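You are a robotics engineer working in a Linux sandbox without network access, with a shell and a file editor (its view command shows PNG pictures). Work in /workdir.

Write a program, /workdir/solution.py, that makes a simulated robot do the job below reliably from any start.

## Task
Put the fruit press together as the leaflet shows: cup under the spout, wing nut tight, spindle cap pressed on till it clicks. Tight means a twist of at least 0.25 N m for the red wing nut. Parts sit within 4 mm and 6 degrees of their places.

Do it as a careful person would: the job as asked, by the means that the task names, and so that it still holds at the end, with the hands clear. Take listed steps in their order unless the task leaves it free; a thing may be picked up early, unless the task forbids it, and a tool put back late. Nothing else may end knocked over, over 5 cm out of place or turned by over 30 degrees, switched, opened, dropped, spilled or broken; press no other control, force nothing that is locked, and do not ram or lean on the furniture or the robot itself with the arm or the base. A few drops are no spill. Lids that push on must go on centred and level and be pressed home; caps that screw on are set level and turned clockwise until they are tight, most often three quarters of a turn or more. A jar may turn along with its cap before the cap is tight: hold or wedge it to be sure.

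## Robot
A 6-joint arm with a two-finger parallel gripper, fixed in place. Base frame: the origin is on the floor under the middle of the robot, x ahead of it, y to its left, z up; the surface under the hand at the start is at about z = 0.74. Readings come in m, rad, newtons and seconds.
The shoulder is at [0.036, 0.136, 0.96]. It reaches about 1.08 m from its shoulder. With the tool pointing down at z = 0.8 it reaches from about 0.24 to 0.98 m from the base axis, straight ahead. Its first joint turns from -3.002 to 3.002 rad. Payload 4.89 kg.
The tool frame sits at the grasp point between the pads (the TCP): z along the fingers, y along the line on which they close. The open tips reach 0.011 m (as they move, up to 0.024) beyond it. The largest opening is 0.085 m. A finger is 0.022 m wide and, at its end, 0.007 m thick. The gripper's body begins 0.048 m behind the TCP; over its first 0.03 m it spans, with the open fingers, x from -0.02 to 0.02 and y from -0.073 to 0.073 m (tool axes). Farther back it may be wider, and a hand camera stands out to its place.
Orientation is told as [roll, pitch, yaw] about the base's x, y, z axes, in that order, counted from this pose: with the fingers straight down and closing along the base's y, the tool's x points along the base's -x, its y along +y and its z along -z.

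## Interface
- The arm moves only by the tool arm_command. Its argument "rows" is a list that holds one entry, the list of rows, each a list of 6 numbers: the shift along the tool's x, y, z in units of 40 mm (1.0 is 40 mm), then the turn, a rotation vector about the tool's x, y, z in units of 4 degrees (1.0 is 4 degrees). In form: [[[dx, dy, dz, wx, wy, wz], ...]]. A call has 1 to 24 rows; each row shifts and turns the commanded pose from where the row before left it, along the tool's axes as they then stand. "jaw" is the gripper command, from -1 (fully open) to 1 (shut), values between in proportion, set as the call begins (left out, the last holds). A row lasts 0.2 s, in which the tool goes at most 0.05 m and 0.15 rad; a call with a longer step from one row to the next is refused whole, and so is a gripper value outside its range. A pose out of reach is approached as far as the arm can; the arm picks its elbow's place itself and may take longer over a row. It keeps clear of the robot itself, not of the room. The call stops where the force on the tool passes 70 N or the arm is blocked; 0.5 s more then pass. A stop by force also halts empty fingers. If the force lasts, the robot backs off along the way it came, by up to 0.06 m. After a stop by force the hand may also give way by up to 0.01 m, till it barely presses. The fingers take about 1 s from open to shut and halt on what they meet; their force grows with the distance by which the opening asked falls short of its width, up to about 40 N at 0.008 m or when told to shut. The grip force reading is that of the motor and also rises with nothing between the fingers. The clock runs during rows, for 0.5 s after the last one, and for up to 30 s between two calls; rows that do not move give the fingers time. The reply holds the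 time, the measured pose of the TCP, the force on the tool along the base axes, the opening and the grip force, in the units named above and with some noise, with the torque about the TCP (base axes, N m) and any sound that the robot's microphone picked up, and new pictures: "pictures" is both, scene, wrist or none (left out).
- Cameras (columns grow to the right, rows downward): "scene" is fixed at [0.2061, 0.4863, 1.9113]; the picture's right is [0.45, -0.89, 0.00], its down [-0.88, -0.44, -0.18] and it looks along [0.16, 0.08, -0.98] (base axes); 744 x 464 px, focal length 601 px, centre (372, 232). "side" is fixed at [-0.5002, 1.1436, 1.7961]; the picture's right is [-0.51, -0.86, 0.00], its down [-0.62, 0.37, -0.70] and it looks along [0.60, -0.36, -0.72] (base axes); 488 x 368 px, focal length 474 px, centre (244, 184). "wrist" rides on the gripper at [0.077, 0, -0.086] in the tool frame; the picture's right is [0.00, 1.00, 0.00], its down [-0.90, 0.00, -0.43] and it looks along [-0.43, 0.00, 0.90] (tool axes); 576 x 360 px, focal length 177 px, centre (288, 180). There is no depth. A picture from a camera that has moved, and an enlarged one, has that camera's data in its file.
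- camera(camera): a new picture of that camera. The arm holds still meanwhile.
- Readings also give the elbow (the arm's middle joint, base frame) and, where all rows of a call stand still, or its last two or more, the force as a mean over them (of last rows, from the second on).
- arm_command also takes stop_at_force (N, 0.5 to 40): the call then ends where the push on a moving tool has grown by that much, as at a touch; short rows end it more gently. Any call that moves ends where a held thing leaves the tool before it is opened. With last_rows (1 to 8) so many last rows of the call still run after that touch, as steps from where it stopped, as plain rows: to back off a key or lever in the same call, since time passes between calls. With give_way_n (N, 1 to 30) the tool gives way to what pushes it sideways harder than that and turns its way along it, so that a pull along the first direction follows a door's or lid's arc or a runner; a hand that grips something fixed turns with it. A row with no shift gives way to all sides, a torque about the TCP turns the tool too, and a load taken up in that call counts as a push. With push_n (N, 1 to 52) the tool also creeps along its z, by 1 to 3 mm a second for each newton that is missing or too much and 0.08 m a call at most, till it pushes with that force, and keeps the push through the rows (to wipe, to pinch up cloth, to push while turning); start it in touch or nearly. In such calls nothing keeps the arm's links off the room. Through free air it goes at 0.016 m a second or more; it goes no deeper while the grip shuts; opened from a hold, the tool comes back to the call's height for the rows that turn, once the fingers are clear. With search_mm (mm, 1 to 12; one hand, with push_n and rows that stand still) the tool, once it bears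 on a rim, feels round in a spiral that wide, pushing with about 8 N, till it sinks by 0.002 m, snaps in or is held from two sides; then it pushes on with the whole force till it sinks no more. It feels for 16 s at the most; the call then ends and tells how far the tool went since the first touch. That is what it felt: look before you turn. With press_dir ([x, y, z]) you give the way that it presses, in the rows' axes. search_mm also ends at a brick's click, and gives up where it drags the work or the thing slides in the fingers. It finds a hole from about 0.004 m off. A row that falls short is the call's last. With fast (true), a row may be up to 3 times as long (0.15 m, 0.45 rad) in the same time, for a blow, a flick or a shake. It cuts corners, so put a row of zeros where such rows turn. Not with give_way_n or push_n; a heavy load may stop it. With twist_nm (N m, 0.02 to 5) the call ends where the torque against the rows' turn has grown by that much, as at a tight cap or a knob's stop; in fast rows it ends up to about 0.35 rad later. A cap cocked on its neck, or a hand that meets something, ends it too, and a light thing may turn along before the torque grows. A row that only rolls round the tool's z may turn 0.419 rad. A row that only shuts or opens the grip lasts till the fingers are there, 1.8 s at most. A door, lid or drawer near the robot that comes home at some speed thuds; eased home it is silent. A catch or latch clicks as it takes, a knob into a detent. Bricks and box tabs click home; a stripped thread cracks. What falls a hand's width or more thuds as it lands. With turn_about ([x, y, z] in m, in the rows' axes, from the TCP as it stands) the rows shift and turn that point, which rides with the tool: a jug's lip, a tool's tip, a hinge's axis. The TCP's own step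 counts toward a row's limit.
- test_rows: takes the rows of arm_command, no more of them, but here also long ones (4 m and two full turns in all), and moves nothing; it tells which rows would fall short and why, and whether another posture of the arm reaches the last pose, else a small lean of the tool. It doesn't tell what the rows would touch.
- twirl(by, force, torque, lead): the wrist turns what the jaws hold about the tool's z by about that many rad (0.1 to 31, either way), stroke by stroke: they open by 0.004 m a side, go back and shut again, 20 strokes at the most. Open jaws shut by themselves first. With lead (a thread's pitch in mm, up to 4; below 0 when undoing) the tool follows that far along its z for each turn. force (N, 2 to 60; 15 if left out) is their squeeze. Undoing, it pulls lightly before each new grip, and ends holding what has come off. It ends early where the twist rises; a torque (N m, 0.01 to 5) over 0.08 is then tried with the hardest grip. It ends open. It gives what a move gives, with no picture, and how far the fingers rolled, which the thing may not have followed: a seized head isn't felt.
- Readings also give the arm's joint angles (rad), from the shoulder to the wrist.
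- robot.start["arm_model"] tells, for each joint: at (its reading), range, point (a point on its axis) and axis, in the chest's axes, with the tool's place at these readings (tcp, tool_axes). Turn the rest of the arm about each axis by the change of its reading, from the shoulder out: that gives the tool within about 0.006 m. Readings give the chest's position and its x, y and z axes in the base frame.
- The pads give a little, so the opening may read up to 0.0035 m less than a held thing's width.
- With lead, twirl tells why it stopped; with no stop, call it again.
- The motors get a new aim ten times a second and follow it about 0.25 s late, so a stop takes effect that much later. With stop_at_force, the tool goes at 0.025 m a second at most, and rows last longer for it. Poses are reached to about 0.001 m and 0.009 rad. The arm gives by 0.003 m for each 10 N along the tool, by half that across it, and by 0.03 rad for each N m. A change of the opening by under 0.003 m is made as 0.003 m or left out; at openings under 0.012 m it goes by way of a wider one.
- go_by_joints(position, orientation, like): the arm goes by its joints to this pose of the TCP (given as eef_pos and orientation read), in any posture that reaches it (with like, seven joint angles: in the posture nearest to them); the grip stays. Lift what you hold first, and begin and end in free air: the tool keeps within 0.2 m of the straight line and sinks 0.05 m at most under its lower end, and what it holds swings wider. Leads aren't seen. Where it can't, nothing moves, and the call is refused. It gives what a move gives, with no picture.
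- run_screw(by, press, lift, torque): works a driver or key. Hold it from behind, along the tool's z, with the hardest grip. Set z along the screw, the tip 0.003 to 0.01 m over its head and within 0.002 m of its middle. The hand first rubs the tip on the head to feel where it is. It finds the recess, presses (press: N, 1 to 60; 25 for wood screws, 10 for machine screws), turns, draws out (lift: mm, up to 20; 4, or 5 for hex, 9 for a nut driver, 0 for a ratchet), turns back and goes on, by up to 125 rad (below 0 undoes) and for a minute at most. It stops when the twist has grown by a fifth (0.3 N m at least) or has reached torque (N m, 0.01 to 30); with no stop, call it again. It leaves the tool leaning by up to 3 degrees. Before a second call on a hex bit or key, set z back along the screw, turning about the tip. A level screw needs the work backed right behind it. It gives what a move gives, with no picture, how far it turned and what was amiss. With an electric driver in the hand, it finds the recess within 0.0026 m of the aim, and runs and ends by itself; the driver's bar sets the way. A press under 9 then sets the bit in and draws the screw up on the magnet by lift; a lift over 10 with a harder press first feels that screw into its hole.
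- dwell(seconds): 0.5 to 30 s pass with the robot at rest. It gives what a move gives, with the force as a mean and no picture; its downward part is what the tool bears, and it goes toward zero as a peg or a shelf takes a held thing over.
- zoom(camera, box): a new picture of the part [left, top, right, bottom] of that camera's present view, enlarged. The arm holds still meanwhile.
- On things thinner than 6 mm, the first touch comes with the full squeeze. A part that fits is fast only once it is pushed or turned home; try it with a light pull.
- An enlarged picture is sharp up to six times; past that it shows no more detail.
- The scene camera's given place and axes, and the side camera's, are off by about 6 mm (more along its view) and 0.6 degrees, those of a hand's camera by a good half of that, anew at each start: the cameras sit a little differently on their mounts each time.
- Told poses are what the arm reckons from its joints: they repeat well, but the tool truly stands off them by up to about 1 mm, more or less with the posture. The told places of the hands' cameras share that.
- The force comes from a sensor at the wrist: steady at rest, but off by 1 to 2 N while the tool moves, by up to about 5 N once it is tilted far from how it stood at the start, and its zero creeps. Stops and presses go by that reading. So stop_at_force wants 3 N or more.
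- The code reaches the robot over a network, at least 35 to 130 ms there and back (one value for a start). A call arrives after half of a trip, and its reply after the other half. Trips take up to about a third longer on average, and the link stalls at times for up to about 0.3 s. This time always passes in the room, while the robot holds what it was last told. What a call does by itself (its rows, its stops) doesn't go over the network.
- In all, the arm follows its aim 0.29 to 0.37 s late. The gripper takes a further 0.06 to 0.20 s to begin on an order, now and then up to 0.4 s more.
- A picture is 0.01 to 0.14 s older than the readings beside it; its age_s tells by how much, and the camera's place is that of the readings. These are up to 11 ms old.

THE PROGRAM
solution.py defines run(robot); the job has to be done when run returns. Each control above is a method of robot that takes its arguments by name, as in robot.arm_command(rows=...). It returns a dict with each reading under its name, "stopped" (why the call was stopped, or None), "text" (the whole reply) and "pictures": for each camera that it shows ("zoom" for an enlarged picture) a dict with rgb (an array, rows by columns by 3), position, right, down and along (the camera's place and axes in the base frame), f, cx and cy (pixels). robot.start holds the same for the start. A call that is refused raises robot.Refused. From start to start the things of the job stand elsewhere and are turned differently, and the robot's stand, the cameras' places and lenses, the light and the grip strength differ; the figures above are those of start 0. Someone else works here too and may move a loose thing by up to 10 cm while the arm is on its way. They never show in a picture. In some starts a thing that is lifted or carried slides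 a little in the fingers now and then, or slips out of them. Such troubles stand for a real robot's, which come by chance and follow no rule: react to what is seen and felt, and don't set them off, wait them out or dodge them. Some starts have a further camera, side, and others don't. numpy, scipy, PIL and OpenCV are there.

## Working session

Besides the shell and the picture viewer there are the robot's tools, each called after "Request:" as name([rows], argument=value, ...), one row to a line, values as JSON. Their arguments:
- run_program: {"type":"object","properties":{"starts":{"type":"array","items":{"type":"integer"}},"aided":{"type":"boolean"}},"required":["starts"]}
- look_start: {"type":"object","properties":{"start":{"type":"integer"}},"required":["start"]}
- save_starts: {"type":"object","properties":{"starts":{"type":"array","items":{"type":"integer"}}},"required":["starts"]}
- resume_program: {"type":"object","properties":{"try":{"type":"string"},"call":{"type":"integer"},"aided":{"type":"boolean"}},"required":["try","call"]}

Start 0 reads:
time_s: 0.0
eef_pos: [0.5174, 0.2166, 1.0151]
orientation: [0.0, -0.002, 0.0]
force: [0.0, 0.0, 0.0]
wrist_torque: [0.0, 0.0, 0.0]
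grip_width: 0.0853
finger_force: 0.1
joint angles: [0.175, 0.04, 0.0, 1.862, 1.904, 1.571, 0.175]
elbow: [0.0761, 0.0101, 1.385]
chest position: [-0.0001, 0.0001, 0.9601]
chest axes: [[1.0, 0.0, 0.0], [0.0, 1.0, 0.0], [0.0, 0.0, 1.0]]
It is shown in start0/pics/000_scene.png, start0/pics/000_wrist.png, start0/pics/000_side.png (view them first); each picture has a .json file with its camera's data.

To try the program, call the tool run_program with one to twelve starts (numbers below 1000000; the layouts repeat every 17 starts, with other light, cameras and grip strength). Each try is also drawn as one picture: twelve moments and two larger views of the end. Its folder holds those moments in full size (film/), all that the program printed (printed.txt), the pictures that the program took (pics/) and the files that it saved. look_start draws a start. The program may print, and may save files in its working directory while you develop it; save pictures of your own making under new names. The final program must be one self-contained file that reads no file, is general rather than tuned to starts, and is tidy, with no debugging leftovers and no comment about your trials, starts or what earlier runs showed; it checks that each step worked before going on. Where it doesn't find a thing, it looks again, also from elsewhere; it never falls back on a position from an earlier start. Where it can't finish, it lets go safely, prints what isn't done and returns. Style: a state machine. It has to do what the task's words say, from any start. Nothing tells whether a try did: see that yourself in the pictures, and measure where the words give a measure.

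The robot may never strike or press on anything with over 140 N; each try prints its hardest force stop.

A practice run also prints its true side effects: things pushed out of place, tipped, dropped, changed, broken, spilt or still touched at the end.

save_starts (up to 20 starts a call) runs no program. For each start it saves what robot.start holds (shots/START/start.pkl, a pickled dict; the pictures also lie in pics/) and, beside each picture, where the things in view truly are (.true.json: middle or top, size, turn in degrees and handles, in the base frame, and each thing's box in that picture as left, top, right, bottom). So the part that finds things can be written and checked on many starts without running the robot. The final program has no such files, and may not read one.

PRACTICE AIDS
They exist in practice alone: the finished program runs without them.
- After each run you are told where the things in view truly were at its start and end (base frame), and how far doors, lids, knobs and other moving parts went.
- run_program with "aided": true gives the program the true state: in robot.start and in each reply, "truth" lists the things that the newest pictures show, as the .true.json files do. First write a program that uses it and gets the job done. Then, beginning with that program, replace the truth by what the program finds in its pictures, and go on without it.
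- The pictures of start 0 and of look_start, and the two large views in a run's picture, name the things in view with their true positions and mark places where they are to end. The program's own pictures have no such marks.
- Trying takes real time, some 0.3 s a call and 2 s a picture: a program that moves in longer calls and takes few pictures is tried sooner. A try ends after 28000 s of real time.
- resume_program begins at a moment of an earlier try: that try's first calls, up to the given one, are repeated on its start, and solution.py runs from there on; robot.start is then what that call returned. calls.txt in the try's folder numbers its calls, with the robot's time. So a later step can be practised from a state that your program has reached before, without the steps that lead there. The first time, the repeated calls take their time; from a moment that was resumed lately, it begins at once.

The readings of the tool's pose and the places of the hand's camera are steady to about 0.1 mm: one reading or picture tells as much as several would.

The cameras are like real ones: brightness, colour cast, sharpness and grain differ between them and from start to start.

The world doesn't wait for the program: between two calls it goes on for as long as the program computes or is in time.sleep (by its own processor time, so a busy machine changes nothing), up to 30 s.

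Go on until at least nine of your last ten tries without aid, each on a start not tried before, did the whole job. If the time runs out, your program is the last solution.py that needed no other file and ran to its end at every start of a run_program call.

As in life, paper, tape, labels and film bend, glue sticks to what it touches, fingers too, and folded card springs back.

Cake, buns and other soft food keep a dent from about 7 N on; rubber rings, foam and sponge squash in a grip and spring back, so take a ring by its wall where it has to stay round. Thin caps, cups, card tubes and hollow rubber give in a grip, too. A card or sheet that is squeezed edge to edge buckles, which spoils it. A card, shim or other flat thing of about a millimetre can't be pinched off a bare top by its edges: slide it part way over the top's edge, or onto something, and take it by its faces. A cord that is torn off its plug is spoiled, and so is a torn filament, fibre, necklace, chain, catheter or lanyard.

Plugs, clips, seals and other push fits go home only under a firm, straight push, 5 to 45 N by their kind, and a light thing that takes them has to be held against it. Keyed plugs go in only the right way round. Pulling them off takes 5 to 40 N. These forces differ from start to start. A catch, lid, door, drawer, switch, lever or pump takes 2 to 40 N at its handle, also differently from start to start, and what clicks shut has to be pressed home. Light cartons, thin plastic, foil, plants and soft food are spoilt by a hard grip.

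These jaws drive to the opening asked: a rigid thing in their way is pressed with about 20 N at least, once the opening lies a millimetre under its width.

```bash
cd /workdir; ls -laR . | head -50; cat start0/pics/*.json; nproc; free -g; python3 -c "import cv2, scipy, numpy; print(cv2.__version__, scipy.__version__, numpy.__version__)"; pip list 2>/dev/null
```

```text
.:
total 16
drwxr-xr-x  4 agent agent 4096 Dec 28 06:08 .
drwxr-xr-x 22 root  root  4096 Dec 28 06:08 ..
drwxr-xr-x  2 agent agent 4096 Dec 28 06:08 pics
drwxr-xr-x  3 agent agent 4096 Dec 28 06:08 start0

./pics:
total 8
drwxr-xr-x 2 agent agent 4096 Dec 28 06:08 .
drwxr-xr-x 4 agent agent 4096 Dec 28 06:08 ..

./start0:
total 12
drwxr-xr-x 3 agent agent 4096 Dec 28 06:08 .
drwxr-xr-x 4 agent agent 4096 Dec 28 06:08 ..
drwxr-xr-x 2 agent agent 4096 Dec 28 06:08 pics

./start0/pics:
total 1052
drwxr-xr-x 2 agent agent   4096 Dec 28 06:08 .
drwxr-xr-x 3 agent agent   4096 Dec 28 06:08 ..
-rw-r--r-- 1 agent agent    197 Jan  1  1970 000_scene.json
-rw-r--r-- 1 agent agent 442131 Jan  1  1970 000_scene.png
-rw-r--r-- 1 agent agent    200 Jan  1  1970 000_side.json
-rw-r--r-- 1 agent agent 320615 Jan  1  1970 000_side.png
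-rw-r--r-- 1 agent agent    197 Jan  1  1970 000_wrist.json
-rw-r--r-- 1 agent agent 289801 Jan  1  1970 000_wrist.png
{"position": [0.2061, 0.4863, 1.9113], "right": [0.4488, -0.8936, 0.0], "down": [-0.8797, -0.4418, -0.1757], "along": [0.157, 0.0789, -0.9844], "f": 601.4, "cx": 372.0, "cy": 232.0, "age_s": 0.032}{"position": [-0.5002, 1.1436, 1.7961], "right": [-0.5126, -0.8587, 0.0], "down": [-0.6158, 0.3676, -0.6969], "along": [0.5984, -0.3572, -0.7172], "f": 473.8, "cx": 244.0, "cy": 184.0, "age_s": 0.061}{"position": [0.4405, 0.2176, 1.1013], "right": [0.0007, 1.0, -0.0012], "down": [0.9018, -0.0001, 0.4321], "along": [0.4321, -0.0014, -0.9018], "f": 177.3, "cx": 288.0, "cy": 180.0, "age_s": 0.028}2
               total        used        free      shared  buff/cache   available
Mem:               3           0           3           0           0           3
Swap:              0           0           0
4.12.0 1.16.1 2.3.5
```

View /workdir/start0/pics/000_scene.png

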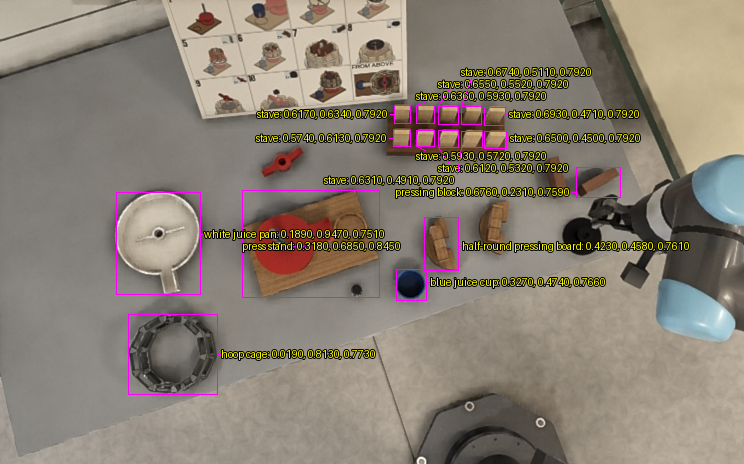

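View /workdir/start0/pics/000_wrist.png

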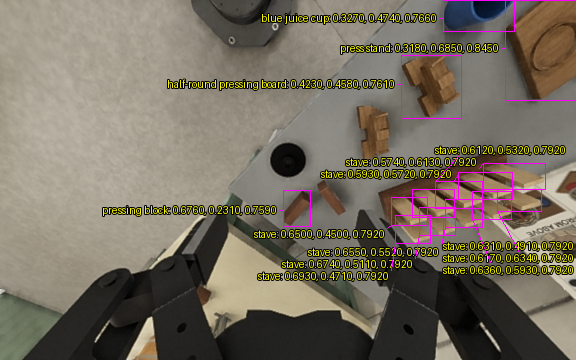

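View /workdir/start0/pics/000_side.png

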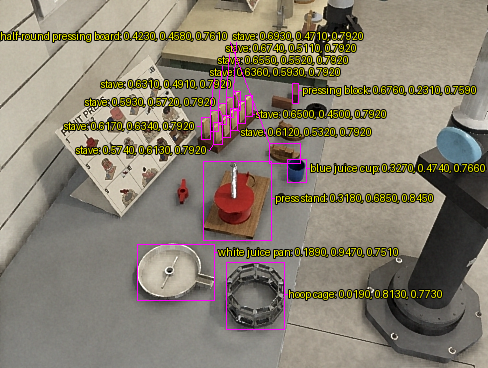

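Request:
save_starts(starts=[0,1,2,3,4,5,6,7,8,9,10,11,12,13,14,15,16])

```text
shots/0: start.pkl, pics/000_scene.true.json, pics/000_wrist.true.json, pics/000_side.true.json
shots/1: start.pkl, pics/000_scene.true.json, pics/000_wrist.true.json, pics/000_side.true.json
shots/2: start.pkl, pics/000_scene.true.json, pics/000_wrist.true.json, pics/000_side.true.json
shots/3: start.pkl, pics/000_scene.true.json, pics/000_wrist.true.json, pics/000_side.true.json
shots/4: start.pkl, pics/000_scene.true.json, pics/000_wrist.true.json, pics/000_side.true.json
shots/5: start.pkl, pics/000_scene.true.json, pics/000_wrist.true.json, pics/000_side.true.json
shots/6: start.pkl, pics/000_scene.true.json, pics/000_wrist.true.json, pics/000_side.true.json
shots/7: start.pkl, pics/000_scene.true.json, pics/000_wrist.true.json, pics/000_side.true.json
shots/8: start.pkl, pics/000_scene.true.json, pics/000_wrist.true.json, pics/000_side.true.json
shots/9: start.pkl, pics/000_scene.true.json, pics/000_wrist.true.json, pics/000_side.true.json
shots/10: start.pkl, pics/000_scene.true.json, pics/000_wrist.true.json, pics/000_side.true.json
shots/11: start.pkl, pics/000_scene.true.json, pics/000_wrist.true.json, pics/000_side.true.json
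shots/12: start.pkl, pics/000_scene.true.json, pics/000_wrist.true.json, pics/000_side.true.json
shots/13: start.pkl, pics/000_scene.true.json, pics/000_wrist.true.json, pics/000_side.true.json
shots/14: start.pkl, pics/000_scene.true.json, pics/000_wrist.true.json, pics/000_side.true.json
shots/15: start.pkl, pics/000_scene.true.json, pics/000_wrist.true.json, pics/000_side.true.json
shots/16: start.pkl, pics/000_scene.true.json, pics/000_wrist.true.json, pics/000_side.true.json
```

```bash
cd /workdir; ls -R shots/0; cat shots/0/pics/000_scene.true.json; echo; python3 -c "
import pickle
s=pickle.load(open('shots/0/start.pkl','rb'))
for k,v in s.items():
    if k=='pictures':
        for c,p in v.items(): print(c,{a:(b if a!='rgb' else b.shape) for a,b in p.items()})
    else: print(k,v)
"
```

```text
shots/0:
pics
start.pkl

shots/0/pics:
000_scene.json
000_scene.png
000_scene.true.json
000_side.json
000_side.png
000_side.true.json
000_wrist.json
000_wrist.png
000_wrist.true.json
{"time_s": 0.0, "things": [{"name": "press stand", "centre": [0.318, 0.685, 0.845], "size": [0.144, 0.236, 0.211], "yaw": 45.0, "tilt": 0, "foot_top_z": [0.74, 0.951], "box": [242, 190, 379, 297]}, {"name": "blue juice cup", "centre": [0.327, 0.474, 0.766], "size": [0.055, 0.055, 0.052], "yaw": -43.0, "tilt": 0, "foot_top_z": [0.74, 0.792], "box": [396, 269, 426, 300]}, {"name": "white juice pan", "centre": [0.189, 0.947, 0.751], "size": [0.162, 0.199, 0.022], "yaw": -48.0, "tilt": 0, "foot_top_z": [0.74, 0.762], "box": [116, 192, 200, 294]}, {"name": "hoop cage", "centre": [0.019, 0.813, 0.773], "size": [0.145, 0.138, 0.066], "yaw": 111.0, "tilt": 0, "foot_top_z": [0.74, 0.806], "box": [128, 314, 217, 394]}, {"name": "stave", "centre": [0.574, 0.613, 0.792], "size": [0.028, 0.009, 0.088], "yaw":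 -65.0, "tilt": 0, "foot_top_z": [0.748, 0.836], "box": [393, 129, 410, 146]}, {"name": "stave", "centre": [0.593, 0.572, 0.792], "size": [0.028, 0.009, 0.088], "yaw": -65.0, "tilt": 0, "foot_top_z": [0.748, 0.836], "box": [416, 130, 434, 146]}, {"name": "stave", "centre": [0.612, 0.532, 0.792], "size": [0.028, 0.009, 0.088], "yaw": -65.0, "tilt": 0, "foot_top_z": [0.748, 0.836], "box": [438, 130, 458, 147]}, {"name": "stave", "centre": [0.631, 0.491, 0.792], "size": [0.028, 0.009, 0.088], "yaw": -65.0, "tilt": 0, "foot_top_z": [0.748, 0.836], "box": [461, 131, 482, 147]}, {"name": "stave", "centre": [0.65, 0.45, 0.792], "size": [0.028, 0.009, 0.088], "yaw": -65.0, "tilt": 0, "foot_top_z": [0.748, 0.836], "box": [484, 131, 506, 148]}, {"name": "stave", "centre": [0.617, 0.634, 0.792], "size": [0.028, 0.009, 0.088], "yaw": -65.0, "tilt": 0, "foot_top_z": [0.748, 0.836], "box": [394, 105, 410, 123]}, {"name": "stave", "centre": [0.636, 0.593, 0.792], "size": [0.028, 0.009, 0.088], "yaw": -65.0, "tilt": 0, "foot_top_z": [0.748, 0.836], "box": [416, 105, 434, 123]}, {"name": "stave", "centre": [0.655, 0.552, 0.792], "size": [0.028, 0.009, 0.088], "yaw": -65.0, "tilt": 0, "foot_top_z": [0.748, 0.836], "box": [438, 106, 458, 124]}, {"name": "stave", "centre": [0.674, 0.511, 0.792], "size": [0.028, 0.009, 0.088], "yaw": -65.0, "tilt": 0, "foot_top_z": [0.748, 0.836], "box": [461, 106, 481, 124]}, {"name": "stave", "centre": [0.693, 0.471, 0.792], "size": [0.028, 0.009, 0.088], "yaw": -65.0, "tilt": 0, "foot_top_z": [0.748, 0.836], "box": [484, 107, 505, 125]}, {"name": "half-round pressing board", "centre": [0.423, 0.458, 0.761], "size": [0.106, 0.051, 0.042], "yaw": 40.0, "tilt": 0, "foot_top_z": [0.74, 0.782], "box": [424, 217, 458, 270]}, {"name": "pressing block", "centre":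 [0.676, 0.231, 0.759], "size": [0.02, 0.076, 0.038], "yaw": 55.0, "tilt": 0, "foot_top_z": [0.74, 0.778], "box": [576, 167, 620, 197]}]}
stopped None
text time_s: 0.0
eef_pos: [0.5174, 0.2166, 1.0151]
orientation: [0.0, -0.002, 0.0]
force: [0.0, 0.0, 0.0]
wrist_torque: [0.0, 0.0, 0.0]
grip_width: 0.0853
finger_force: 0.1
joint angles: [0.175, 0.04, 0.0, 1.862, 1.904, 1.571, 0.175]
elbow: [0.0761, 0.0101, 1.385]
chest position: [-0.0001, 0.0001, 0.9601]
chest axes: [[1.0, 0.0, 0.0], [0.0, 1.0, 0.0], [0.0, 0.0, 1.0]]
time_s 0.0
eef_pos [0.5174, 0.2166, 1.0151]
orientation [0.0, -0.002, 0.0]
force [0.0, 0.0, 0.0]
wrist_torque [0.0, 0.0, 0.0]
grip_width 0.0853
finger_force 0.1
joint angles [0.175, 0.04, 0.0, 1.862, 1.904, 1.571, 0.175]
elbow [0.0761, 0.0101, 1.385]
chest position [-0.0001, 0.0001, 0.9601]
chest axes [[1.0, 0.0, 0.0], [0.0, 1.0, 0.0], [0.0, 0.0, 1.0]]
scene {'position': array([0.2061, 0.4863, 1.9113]), 'right': array([ 0.4488, -0.8936,  0.    ]), 'down': array([-0.8797, -0.4418, -0.1757]), 'along': array([ 0.157 ,  0.0789, -0.9844]), 'f': 601.4, 'cx': 372.0, 'cy': 232.0, 'age_s': 0.032, 'rgb': (464, 744, 3)}
wrist {'position': array([0.4405, 0.2176, 1.1013]), 'right': array([ 7.0e-04,  1.0e+00, -1.2e-03]), 'down': array([ 9.018e-01, -1.000e-04,  4.321e-01]), 'along': array([ 0.4321, -0.0014, -0.9018]), 'f': 177.3, 'cx': 288.0, 'cy': 180.0, 'age_s': 0.028, 'rgb': (360, 576, 3)}
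side {'position': array([-0.5002,  1.1436,  1.7961]), 'right': array([-0.5126, -0.8587,  0.    ]), 'down': array([-0.6158,  0.3676, -0.6969]), 'along': array([ 0.5984, -0.3572, -0.7172]), 'f': 473.8, 'cx': 244.0, 'cy': 184.0, 'age_s': 0.061, 'rgb': (368, 488, 3)}
arm_model {'at': [0.17436, 0.04014, 0.0, 1.86209, 1.90363, 1.57027, 0.17506], 'range': [[-2.96706, 2.96706], [-1.65806, 1.95477], [0.0, 0.0], [0.03491, 2.86234], [-1.15192, 4.76475], [-2.96706, 2.96706], [-3.05433, 3.05433]], 'point': [[0.06, 0.0, 0.0], [0.0361, 0.1359, 0.0], [0.0361, 0.1359, 0.0], [0.0756, 0.0099, 0.4247], [0.4406, 0.0741, 0.2971], [0.4186, 0.1992, 0.2971], [0.5172, 0.2166, 0.1973]], 'axis': [[0.0, 0.0, 1.0], [-0.1734, 0.9849, 0.0], [0.0, 0.0, 0.0], [-0.1734, 0.9849, 0.0], [0.1734, -0.9849, 0.0], [-0.9848, -0.1734, -0.0015], [0.0014, 0.0008, -1.0]], 'slides': [False, False, False, False, False, False, False], 'tcp': [0.5174, 0.2167, 0.0552], 'tool_axes': [[-1.0, 0.0007, -0.0014], [0.0007, 1.0, 0.0008], [0.0014, 0.0008, -1.0]]}
```

```bash
cd /workdir; python3 -c "
import cv2, numpy as np
for name,rng in (('a',range(0,6)),('b',range(6,12)),('c',range(12,17))):
    ims=[cv2.imread(f'shots/{i}/pics/000_scene.png') for i in rng]
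    print([i.shape for i in ims])
    ims=[cv2.resize(i,(744,464)) for i in ims]
    while len(ims)<6: ims.append(np.zeros_like(ims[0]))
    cv2.imwrite(f'pics/ov_{name}.png',np.vstack([np.hstack(ims[k:k+2]) for k in (0,2,4)]))
"
for i in $(seq 0 16); do cat shots/$i/pics/000_scene.json; echo; done
```

```text
[(464, 744, 3), (464, 744, 3), (464, 744, 3), (464, 744, 3), (464, 744, 3), (464, 744, 3)]
[(464, 744, 3), (464, 744, 3), (464, 744, 3), (464, 744, 3), (464, 744, 3), (464, 744, 3)]
[(464, 744, 3), (464, 744, 3), (464, 744, 3), (464, 744, 3), (464, 744, 3)]
{"position": [0.2061, 0.4863, 1.9113], "right": [0.4488, -0.8936, 0.0], "down": [-0.8797, -0.4418, -0.1757], "along": [0.157, 0.0789, -0.9844], "f": 601.4, "cx": 372.0, "cy": 232.0, "age_s": 0.032}
{"position": [0.0027, 0.5342, 1.8907], "right": [-0.1086, -0.9941, 0.0], "down": [-0.9595, 0.1048, -0.2615], "along": [0.2599, -0.0284, -0.9652], "f": 381.9, "cx": 372.0, "cy": 232.0, "age_s": 0.062}
{"position": [0.3117, 0.2273, 1.8952], "right": [0.981, -0.1939, 0.0], "down": [-0.1866, -0.944, -0.272], "along": [0.0527, 0.2668, -0.9623], "f": 481.9, "cx": 372.0, "cy": 232.0, "age_s": 0.073}
{"position": [0.3422, 0.4545, 1.8814], "right": [0.766, -0.6428, 0.0], "down": [-0.6241, -0.7438, -0.2393], "along": [0.1538, 0.1833, -0.971], "f": 637.4, "cx": 372.0, "cy": 232.0, "age_s": 0.021}
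{"position": [0.4436, 0.2023, 1.8951], "right": [0.9783, -0.2073, 0.0], "down": [-0.2025, -0.9558, -0.2134], "along": [0.0442, 0.2087, -0.977], "f": 502.4, "cx": 372.0, "cy": 232.0, "age_s": 0.092}
{"position": [0.5359, 0.2786, 1.8469], "right": [0.9967, 0.0807, 0.0], "down": [0.0769, -0.9493, -0.3049], "along": [-0.0246, 0.3039, -0.9524], "f": 580.6, "cx": 372.0, "cy": 232.0, "age_s": 0.114}
{"position": [0.1794, 0.4119, 1.9728], "right": [0.1209, -0.9927, 0.0], "down": [-0.9756, -0.1188, -0.1846], "along": [0.1833, 0.0223, -0.9828], "f": 518.2, "cx": 372.0, "cy": 232.0, "age_s": 0.099}
{"position": [0.1897, 0.49, 1.8968], "right": [0.2645, -0.9644, 0.0], "down": [-0.931, -0.2553, -0.261], "along": [0.2517, 0.069, -0.9653], "f": 515.6, "cx": 372.0, "cy": 232.0, "age_s": 0.102}
{"position": [0.762, 0.7758, 2.2658], "right": [-0.4375, 0.8992, 0.0], "down": [0.8681, 0.4224, -0.2606], "along": [-0.2343, -0.114, -0.9655], "f": 637.4, "cx": 372.0, "cy": 232.0, "age_s": 0.052}
{"position": [0.1052, 0.5384, 1.8627], "right": [-0.1231, -0.9924, 0.0], "down": [-0.9545, 0.1184, -0.2737], "along": [0.2716, -0.0337, -0.9618], "f": 469.6, "cx": 372.0, "cy": 232.0, "age_s": 0.079}
{"position": [0.6199, 0.5723, 1.9024], "right": [-0.4588, 0.8886, 0.0], "down": [0.875, 0.4518, -0.1738], "along": [-0.1545, -0.0798, -0.9848], "f": 597.9, "cx": 372.0, "cy": 232.0, "age_s": 0.132}
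{"position": [0.0055, 0.3219, 2.2374], "right": [0.356, -0.9345, 0.0], "down": [-0.8901, -0.3391, -0.3044], "along": [0.2844, 0.1084, -0.9525], "f": 637.4, "cx": 372.0, "cy": 232.0, "age_s": 0.078}
{"position": [0.3245, 0.1702, 1.8782], "right": [0.9265, -0.3764, 0.0], "down": [-0.3556, -0.8754, -0.3275], "along": [0.1233, 0.3034, -0.9448], "f": 548.5, "cx": 372.0, "cy": 232.0, "age_s": 0.069}
{"position": [0.3164, 0.3764, 1.9022], "right": [0.7557, -0.6549, 0.0], "down": [-0.6326, -0.7301, -0.2584], "along": [0.1693, 0.1953, -0.966], "f": 637.4, "cx": 372.0, "cy": 232.0, "age_s": 0.041}
{"position": [0.1809, 0.523, 1.8762], "right": [0.3975, -0.9176, 0.0], "down": [-0.8656, -0.375, -0.3318], "along": [0.3044, 0.1319, -0.9434], "f": 505.5, "cx": 372.0, "cy": 232.0, "age_s": 0.015}
{"position": [0.3285, 0.3385, 1.8259], "right": [0.9879, -0.1554, 0.0], "down": [-0.1523, -0.9682, -0.1982], "along": [0.0308, 0.1958, -0.9802], "f": 516.2, "cx": 372.0, "cy": 232.0, "age_s": 0.024}
{"position": [0.3458, 0.3392, 1.895], "right": [0.9364, -0.351, 0.0], "down": [-0.341, -0.9095, -0.2377], "along": [0.0834, 0.2226, -0.9713], "f": 583.9, "cx": 372.0, "cy": 232.0, "age_s": 0.085}
```

View /workdir/pics/ov_a.png

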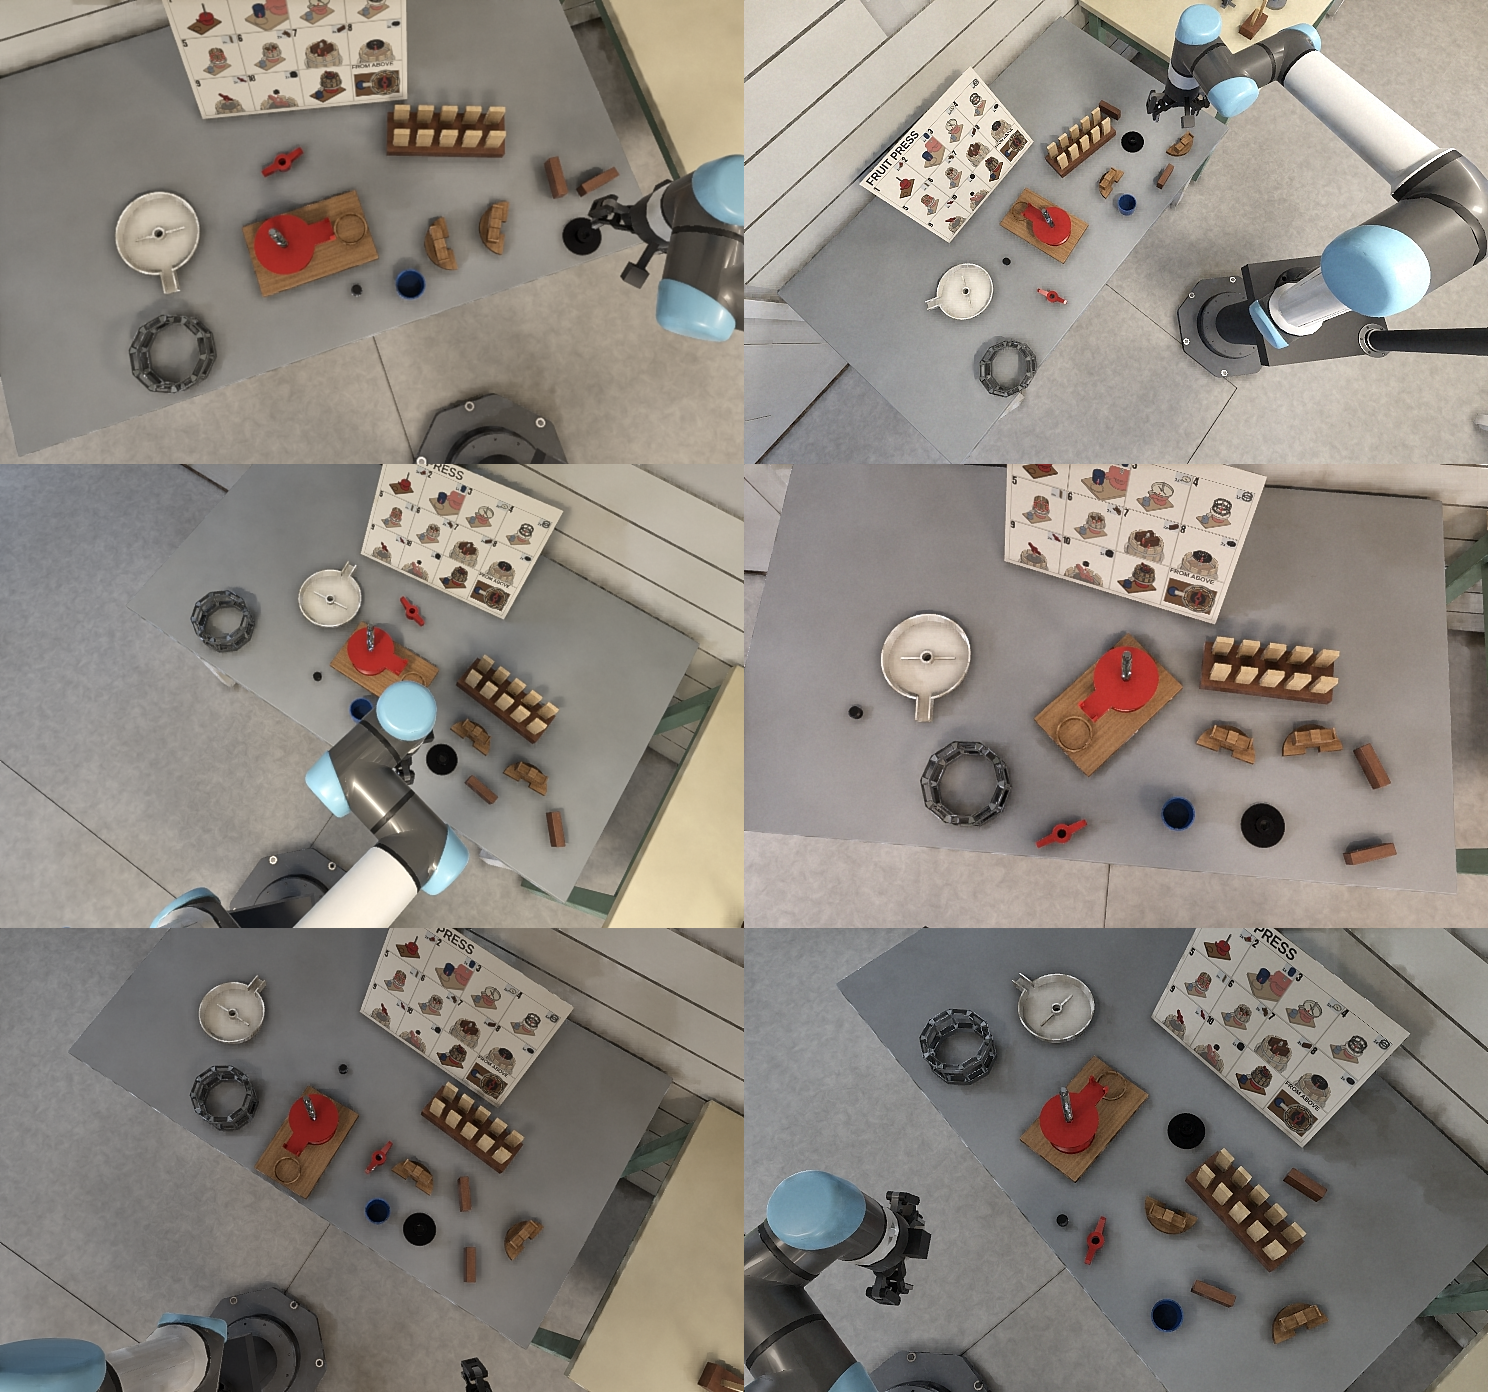

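View /workdir/pics/ov_b.png

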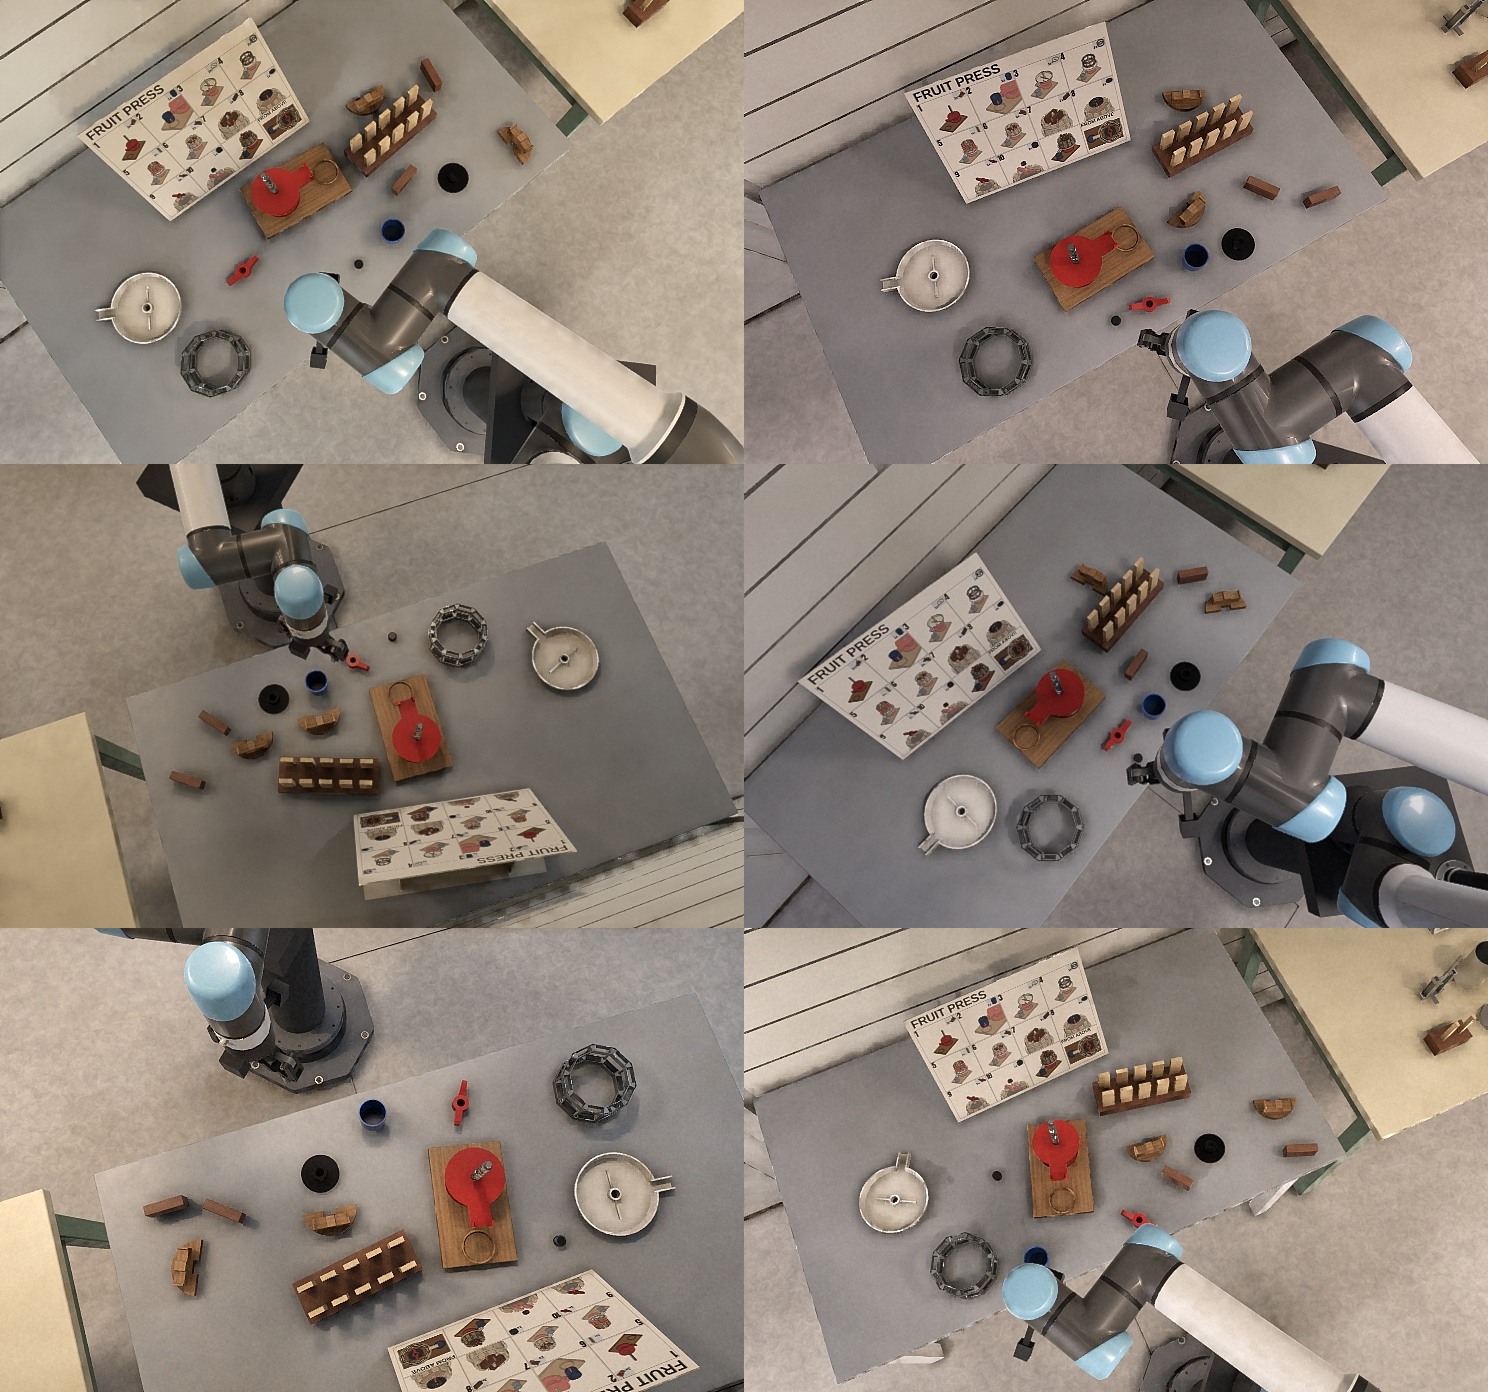

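View /workdir/pics/ov_c.png

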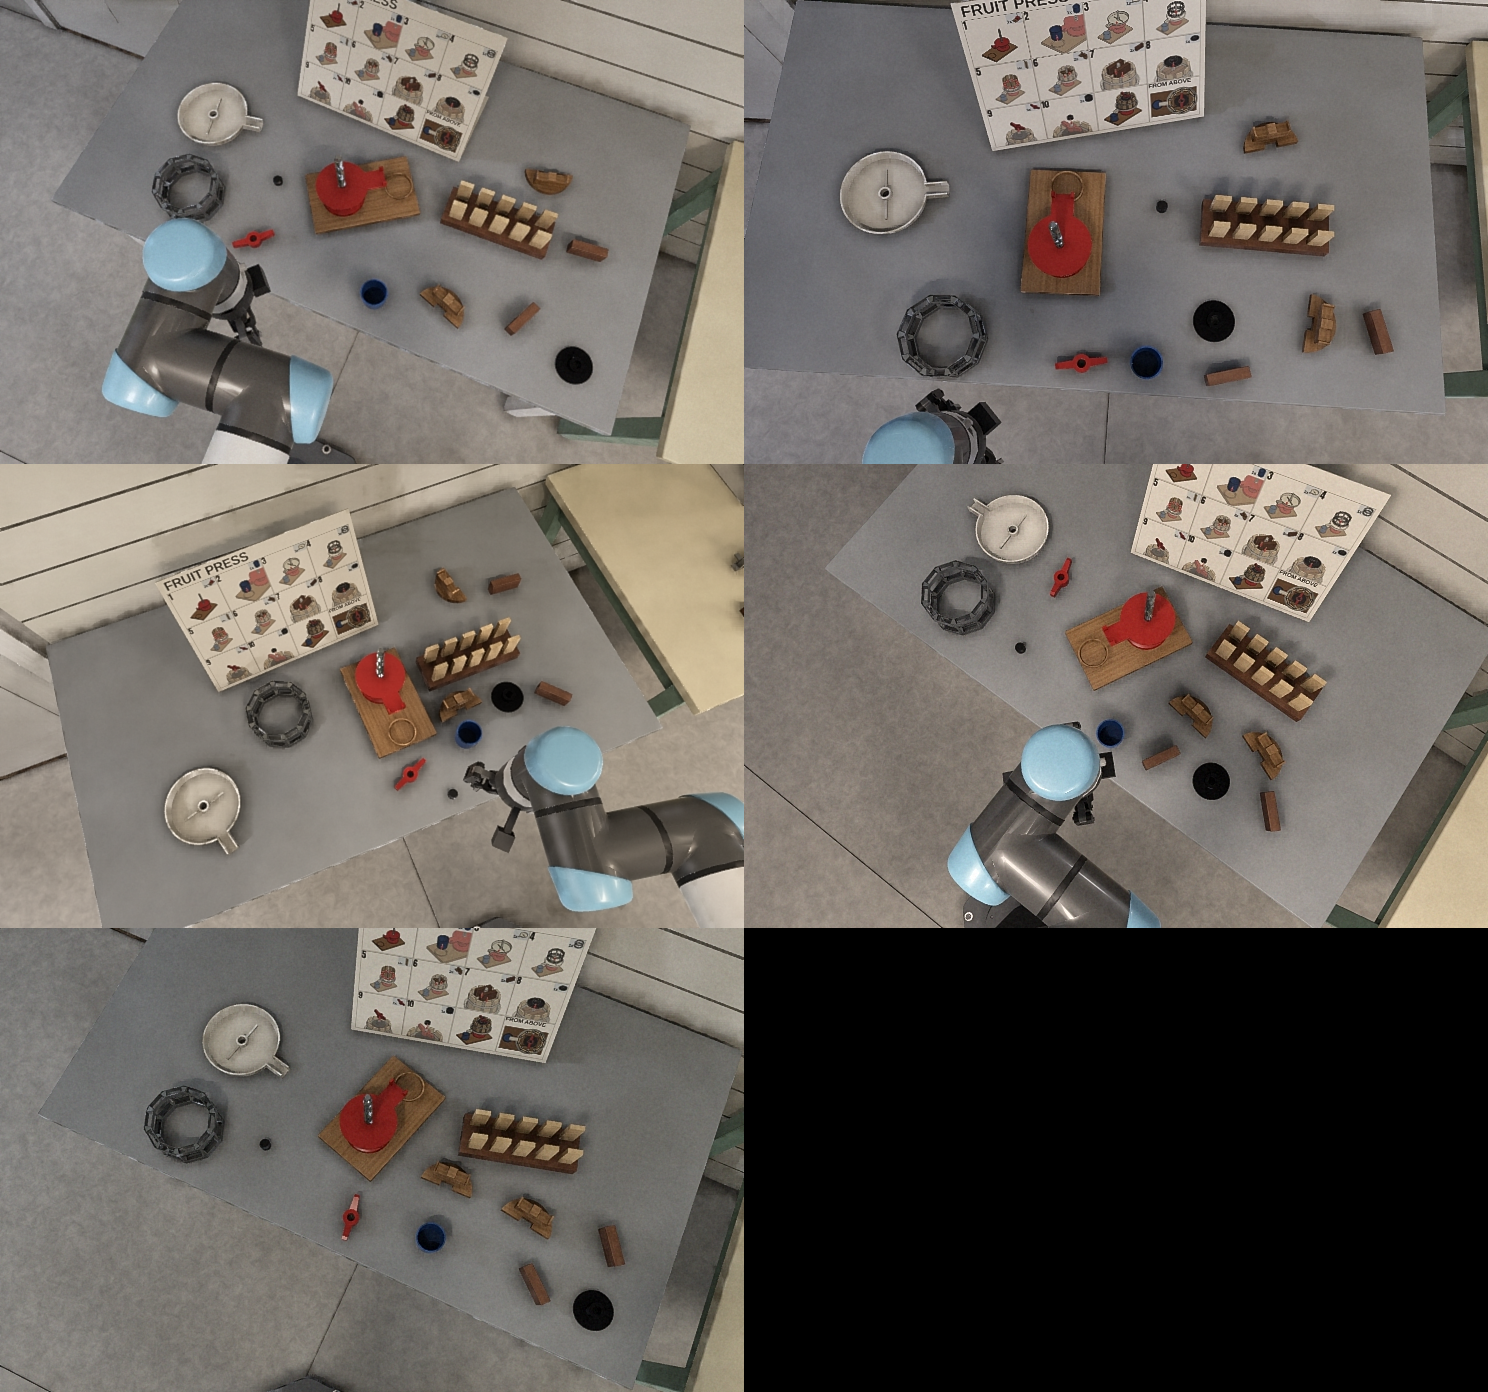

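```bash
cd /workdir; cat > solution.py <<'E'
import numpy as np, pickle, json
def run(robot):
    print(json.dumps(robot.start.get('truth'), indent=0))
    boxes=[[160,20,390,205],[160,60,280,140],[260,30,380,110],[185,110,305,200],[270,85,390,175],
     [285,200,415,320],[130,230,240,320],[205,320,300,405],[400,80,520,185],[410,180,590,280],[350,280,440,335]]
    for b in boxes:
        r=robot.zoom(camera='scene',box=b)
        p=r['pictures']['zoom']
        print(b,p['rgb'].shape,p['f'],p['cx'],p['cy'], p['along'])
    print(r['text'])
    print(json.dumps(r.get('truth')))
E
```

```text
(no output)
```

Request:
run_program(starts=[7], aided=true)

```text
start 7: the program ran to its end; ended at 1 s after 11 calls; force stops 0; side effects: none; picture: runs/002_start7/film.png
truly, at the start (base frame, m): press stand middle [0.412, 0.598, 0.845], turned 47.0 degrees; blue juice cup middle [0.468, 0.38, 0.766], turned 11.0 degrees; white juice pan middle [0.266, 0.949, 0.751], turned -154.0 degrees; hoop cage middle [0.137, 0.731, 0.773], turned -40.0 degrees; stave middle [0.68, 0.474, 0.792], turned -45.0 degrees; stave middle [0.712, 0.443, 0.792], turned -45.0 degrees; stave middle [0.744, 0.411, 0.792], turned -45.0 degrees; stave middle [0.776, 0.379, 0.792], turned -45.0 degrees; stave middle [0.808, 0.348, 0.792], turned -45.0 degrees; stave middle [0.714, 0.508, 0.792], turned -45.0 degrees; stave middle [0.746, 0.477, 0.792], turned -45.0 degrees; stave middle [0.778, 0.445, 0.792], turned -45.0 degrees; stave middle [0.81, 0.413, 0.792], turned -45.0 degrees; stave middle [0.842, 0.382, 0.792], turned -45.0 degrees; half-round pressing board middle [0.854, 0.493, 0.761], turned 109.0 degrees; pressing block middle [0.691, 0.127, 0.759],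 turned 36.0 degrees
truly, at the end (base frame, m): press stand middle [0.412, 0.598, 0.845], turned 47.0 degrees; blue juice cup middle [0.468, 0.38, 0.766], turned 11.0 degrees; white juice pan middle [0.266, 0.949, 0.751], turned -154.0 degrees; hoop cage middle [0.137, 0.731, 0.773], turned -40.0 degrees; stave middle [0.68, 0.474, 0.792], turned -45.0 degrees; stave middle [0.712, 0.443, 0.792], turned -45.0 degrees; stave middle [0.744, 0.411, 0.792], turned -45.0 degrees; stave middle [0.776, 0.379, 0.792], turned -45.0 degrees; stave middle [0.808, 0.348, 0.792], turned -45.0 degrees; stave middle [0.714, 0.508, 0.792], turned -45.0 degrees; stave middle [0.746, 0.477, 0.792], turned -45.0 degrees; stave middle [0.778, 0.445, 0.792], turned -45.0 degrees; stave middle [0.81, 0.413, 0.792], turned -45.0 degrees; stave middle [0.842, 0.382, 0.792], turned -45.0 degrees; half-round pressing board middle [0.854, 0.493, 0.761], turned 109.0 degrees; pressing block middle [0.691, 0.127, 0.759], turned 36.0 degrees
16.9 671.7 [ 0.2517  0.069  -0.9653]
[410, 180, 590, 280] (464, 744, 3) 2131.1 -157.1 240.3 [ 0.2517  0.069  -0.9653]
[350, 280, 440, 335] (464, 744, 3) 4262.3 181.9 -392.1 [ 0.2517  0.069  -0.9653]
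8.27 times; it has an f, cx and cy of its own
[{"name": "press stand", "centre": [0.412, 0.598, 0.845], "size": [0.144, 0.236, 0.211], "yaw": 47.0, "tilt": 0, "foot_top_z": [0.74, 0.951]}, {"name": "blue juice cup", "centre": [0.468, 0.38, 0.766], "size": [0.055, 0.055, 0.052], "yaw": 11.0, "tilt": 0, "foot_top_z": [0.74, 0.792]}, {"name": "white juice pan", "centre": [0.266, 0.949, 0.751], "size": [0.162, 0.199, 0.022], "yaw": -154.0, "tilt": 0, "foot_top_z": [0.74, 0.762]}, {"name": "hoop cage", "centre": [0.137, 0.731, 0.773], "size": [0.145, 0.138, 0.066], "yaw": -40.0, "tilt": 0, "foot_top_z": [0.74, 0.806]}, {"name": "stave", "centre": [0.68, 0.474, 0.792], "size": [0.028, 0.009, 0.088], "yaw": -45.0, "tilt": 0, "foot_top_z": [0.748, 0.836]}, {"name": "stave", "centre": [0.712, 0.443, 0.792], "size": [0.028, 0.009, 0.088], "yaw": -45.0, "tilt": 0, "foot_top_z": [0.748, 0.836]}, {"name": "stave", "centre": [0.744, 0.411, 0.792], "size": [0.028, 0.009, 0.088], "yaw": -45.0, "tilt": 0, "foot_top_z": [0.748, 0.836]}, {"name": "stave", "centre": [0.776, 0.379, 0.792], "size": [0.028, 0.009, 0.088], "yaw": -45.0, "tilt": 0, "foot_top_z": [0.748, 0.836]}, {"name": "stave", "centre": [0.808, 0.348, 0.792], "size": [0.028, 0.009, 0.088], "yaw": -45.0, "tilt": 0, "foot_top_z": [0.748, 0.836]}, {"name": "stave", "centre": [0.714, 0.508, 0.792], "size": [0.028, 0.009, 0.088], "yaw": -45.0, "tilt": 0, "foot_top_z": [0.748, 0.836]}, {"name": "stave", "centre": [0.746, 0.477, 0.792], "size": [0.028, 0.009, 0.088], "yaw": -45.0, "tilt": 0, "foot_top_z": [0.748, 0.836]}, {"name": "stave", "centre": [0.778, 0.445, 0.792], "size": [0.028, 0.009, 0.088], "yaw": -45.0, "tilt": 0, "foot_top_z": [0.748, 0.836]}, {"name": "stave", "centre": [0.81, 0.413, 0.792], "size": [0.028, 0.009, 0.088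], "yaw": -45.0, "tilt": 0, "foot_top_z": [0.748, 0.836]}, {"name": "stave", "centre": [0.842, 0.382, 0.792], "size": [0.028, 0.009, 0.088], "yaw": -45.0, "tilt": 0, "foot_top_z": [0.748, 0.836]}, {"name": "half-round pressing board", "centre": [0.854, 0.493, 0.761], "size": [0.106, 0.051, 0.042], "yaw": 109.0, "tilt": 0, "foot_top_z": [0.74, 0.782]}, {"name": "pressing block", "centre": [0.691, 0.127, 0.759], "size": [0.02, 0.076, 0.038], "yaw": 36.0, "tilt": 0, "foot_top_z": [0.74, 0.778]}]
```

```bash
cd /workdir; ls -R runs/002_start7; cat runs/002_start7/calls.txt
```

```text
runs/002_start7:
calls.txt
film
film.png
pics
printed.txt
solution.py

runs/002_start7/film:
00_0s.png
01_0s.png
02_0s.png
03_0s.png
04_0s.png
05_0s.png
06_1s.png
07_1s.png
08_1s.png
09_1s.png
10_1s.png
11_1s.png

runs/002_start7/pics:
000_scene.json
000_scene.png
000_side.json
000_side.png
000_wrist.json
000_wrist.png
001_zoom.json
001_zoom.png
002_zoom.json
002_zoom.png
003_zoom.json
003_zoom.png
004_zoom.json
004_zoom.png
005_zoom.json
005_zoom.png
006_zoom.json
006_zoom.png
007_zoom.json
007_zoom.png
008_zoom.json
008_zoom.png
009_zoom.json
009_zoom.png
010_zoom.json
010_zoom.png
011_zoom.json
011_zoom.png
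1 0.1 s zoom
2 0.2 s zoom
3 0.3 s zoom
4 0.4 s zoom
5 0.6 s zoom
6 0.7 s zoom
7 0.8 s zoom
8 0.9 s zoom
9 1.0 s zoom
10 1.1 s zoom
11 1.2 s zoom
```

```bash
cd /workdir; cat > mont.py <<'E'
import sys, cv2, numpy as np
out=sys.argv[1]; cols=int(sys.argv[2]); files=sys.argv[3:]
ims=[cv2.imread(f) for f in files]
h=max(i.shape[0] for i in ims); w=max(i.shape[1] for i in ims)
o=[]
for i in ims:
    c=np.zeros((h,w,3),np.uint8); c[:i.shape[0],:i.shape[1]]=i; o.append(c)
while len(o)%cols: o.append(np.zeros((h,w,3),np.uint8))
cv2.imwrite(out,np.vstack([np.hstack(o[k:k+cols]) for k in range(0,len(o),cols)]))
E
python3 mont.py pics/m1.png 2 runs/002_start7/pics/00{2,3,4,5}_zoom.png; python3 mont.py pics/m2.png 2 runs/002_start7/pics/0{06,07,08,09,10,11}_zoom.png
```

```text
(no output)
```

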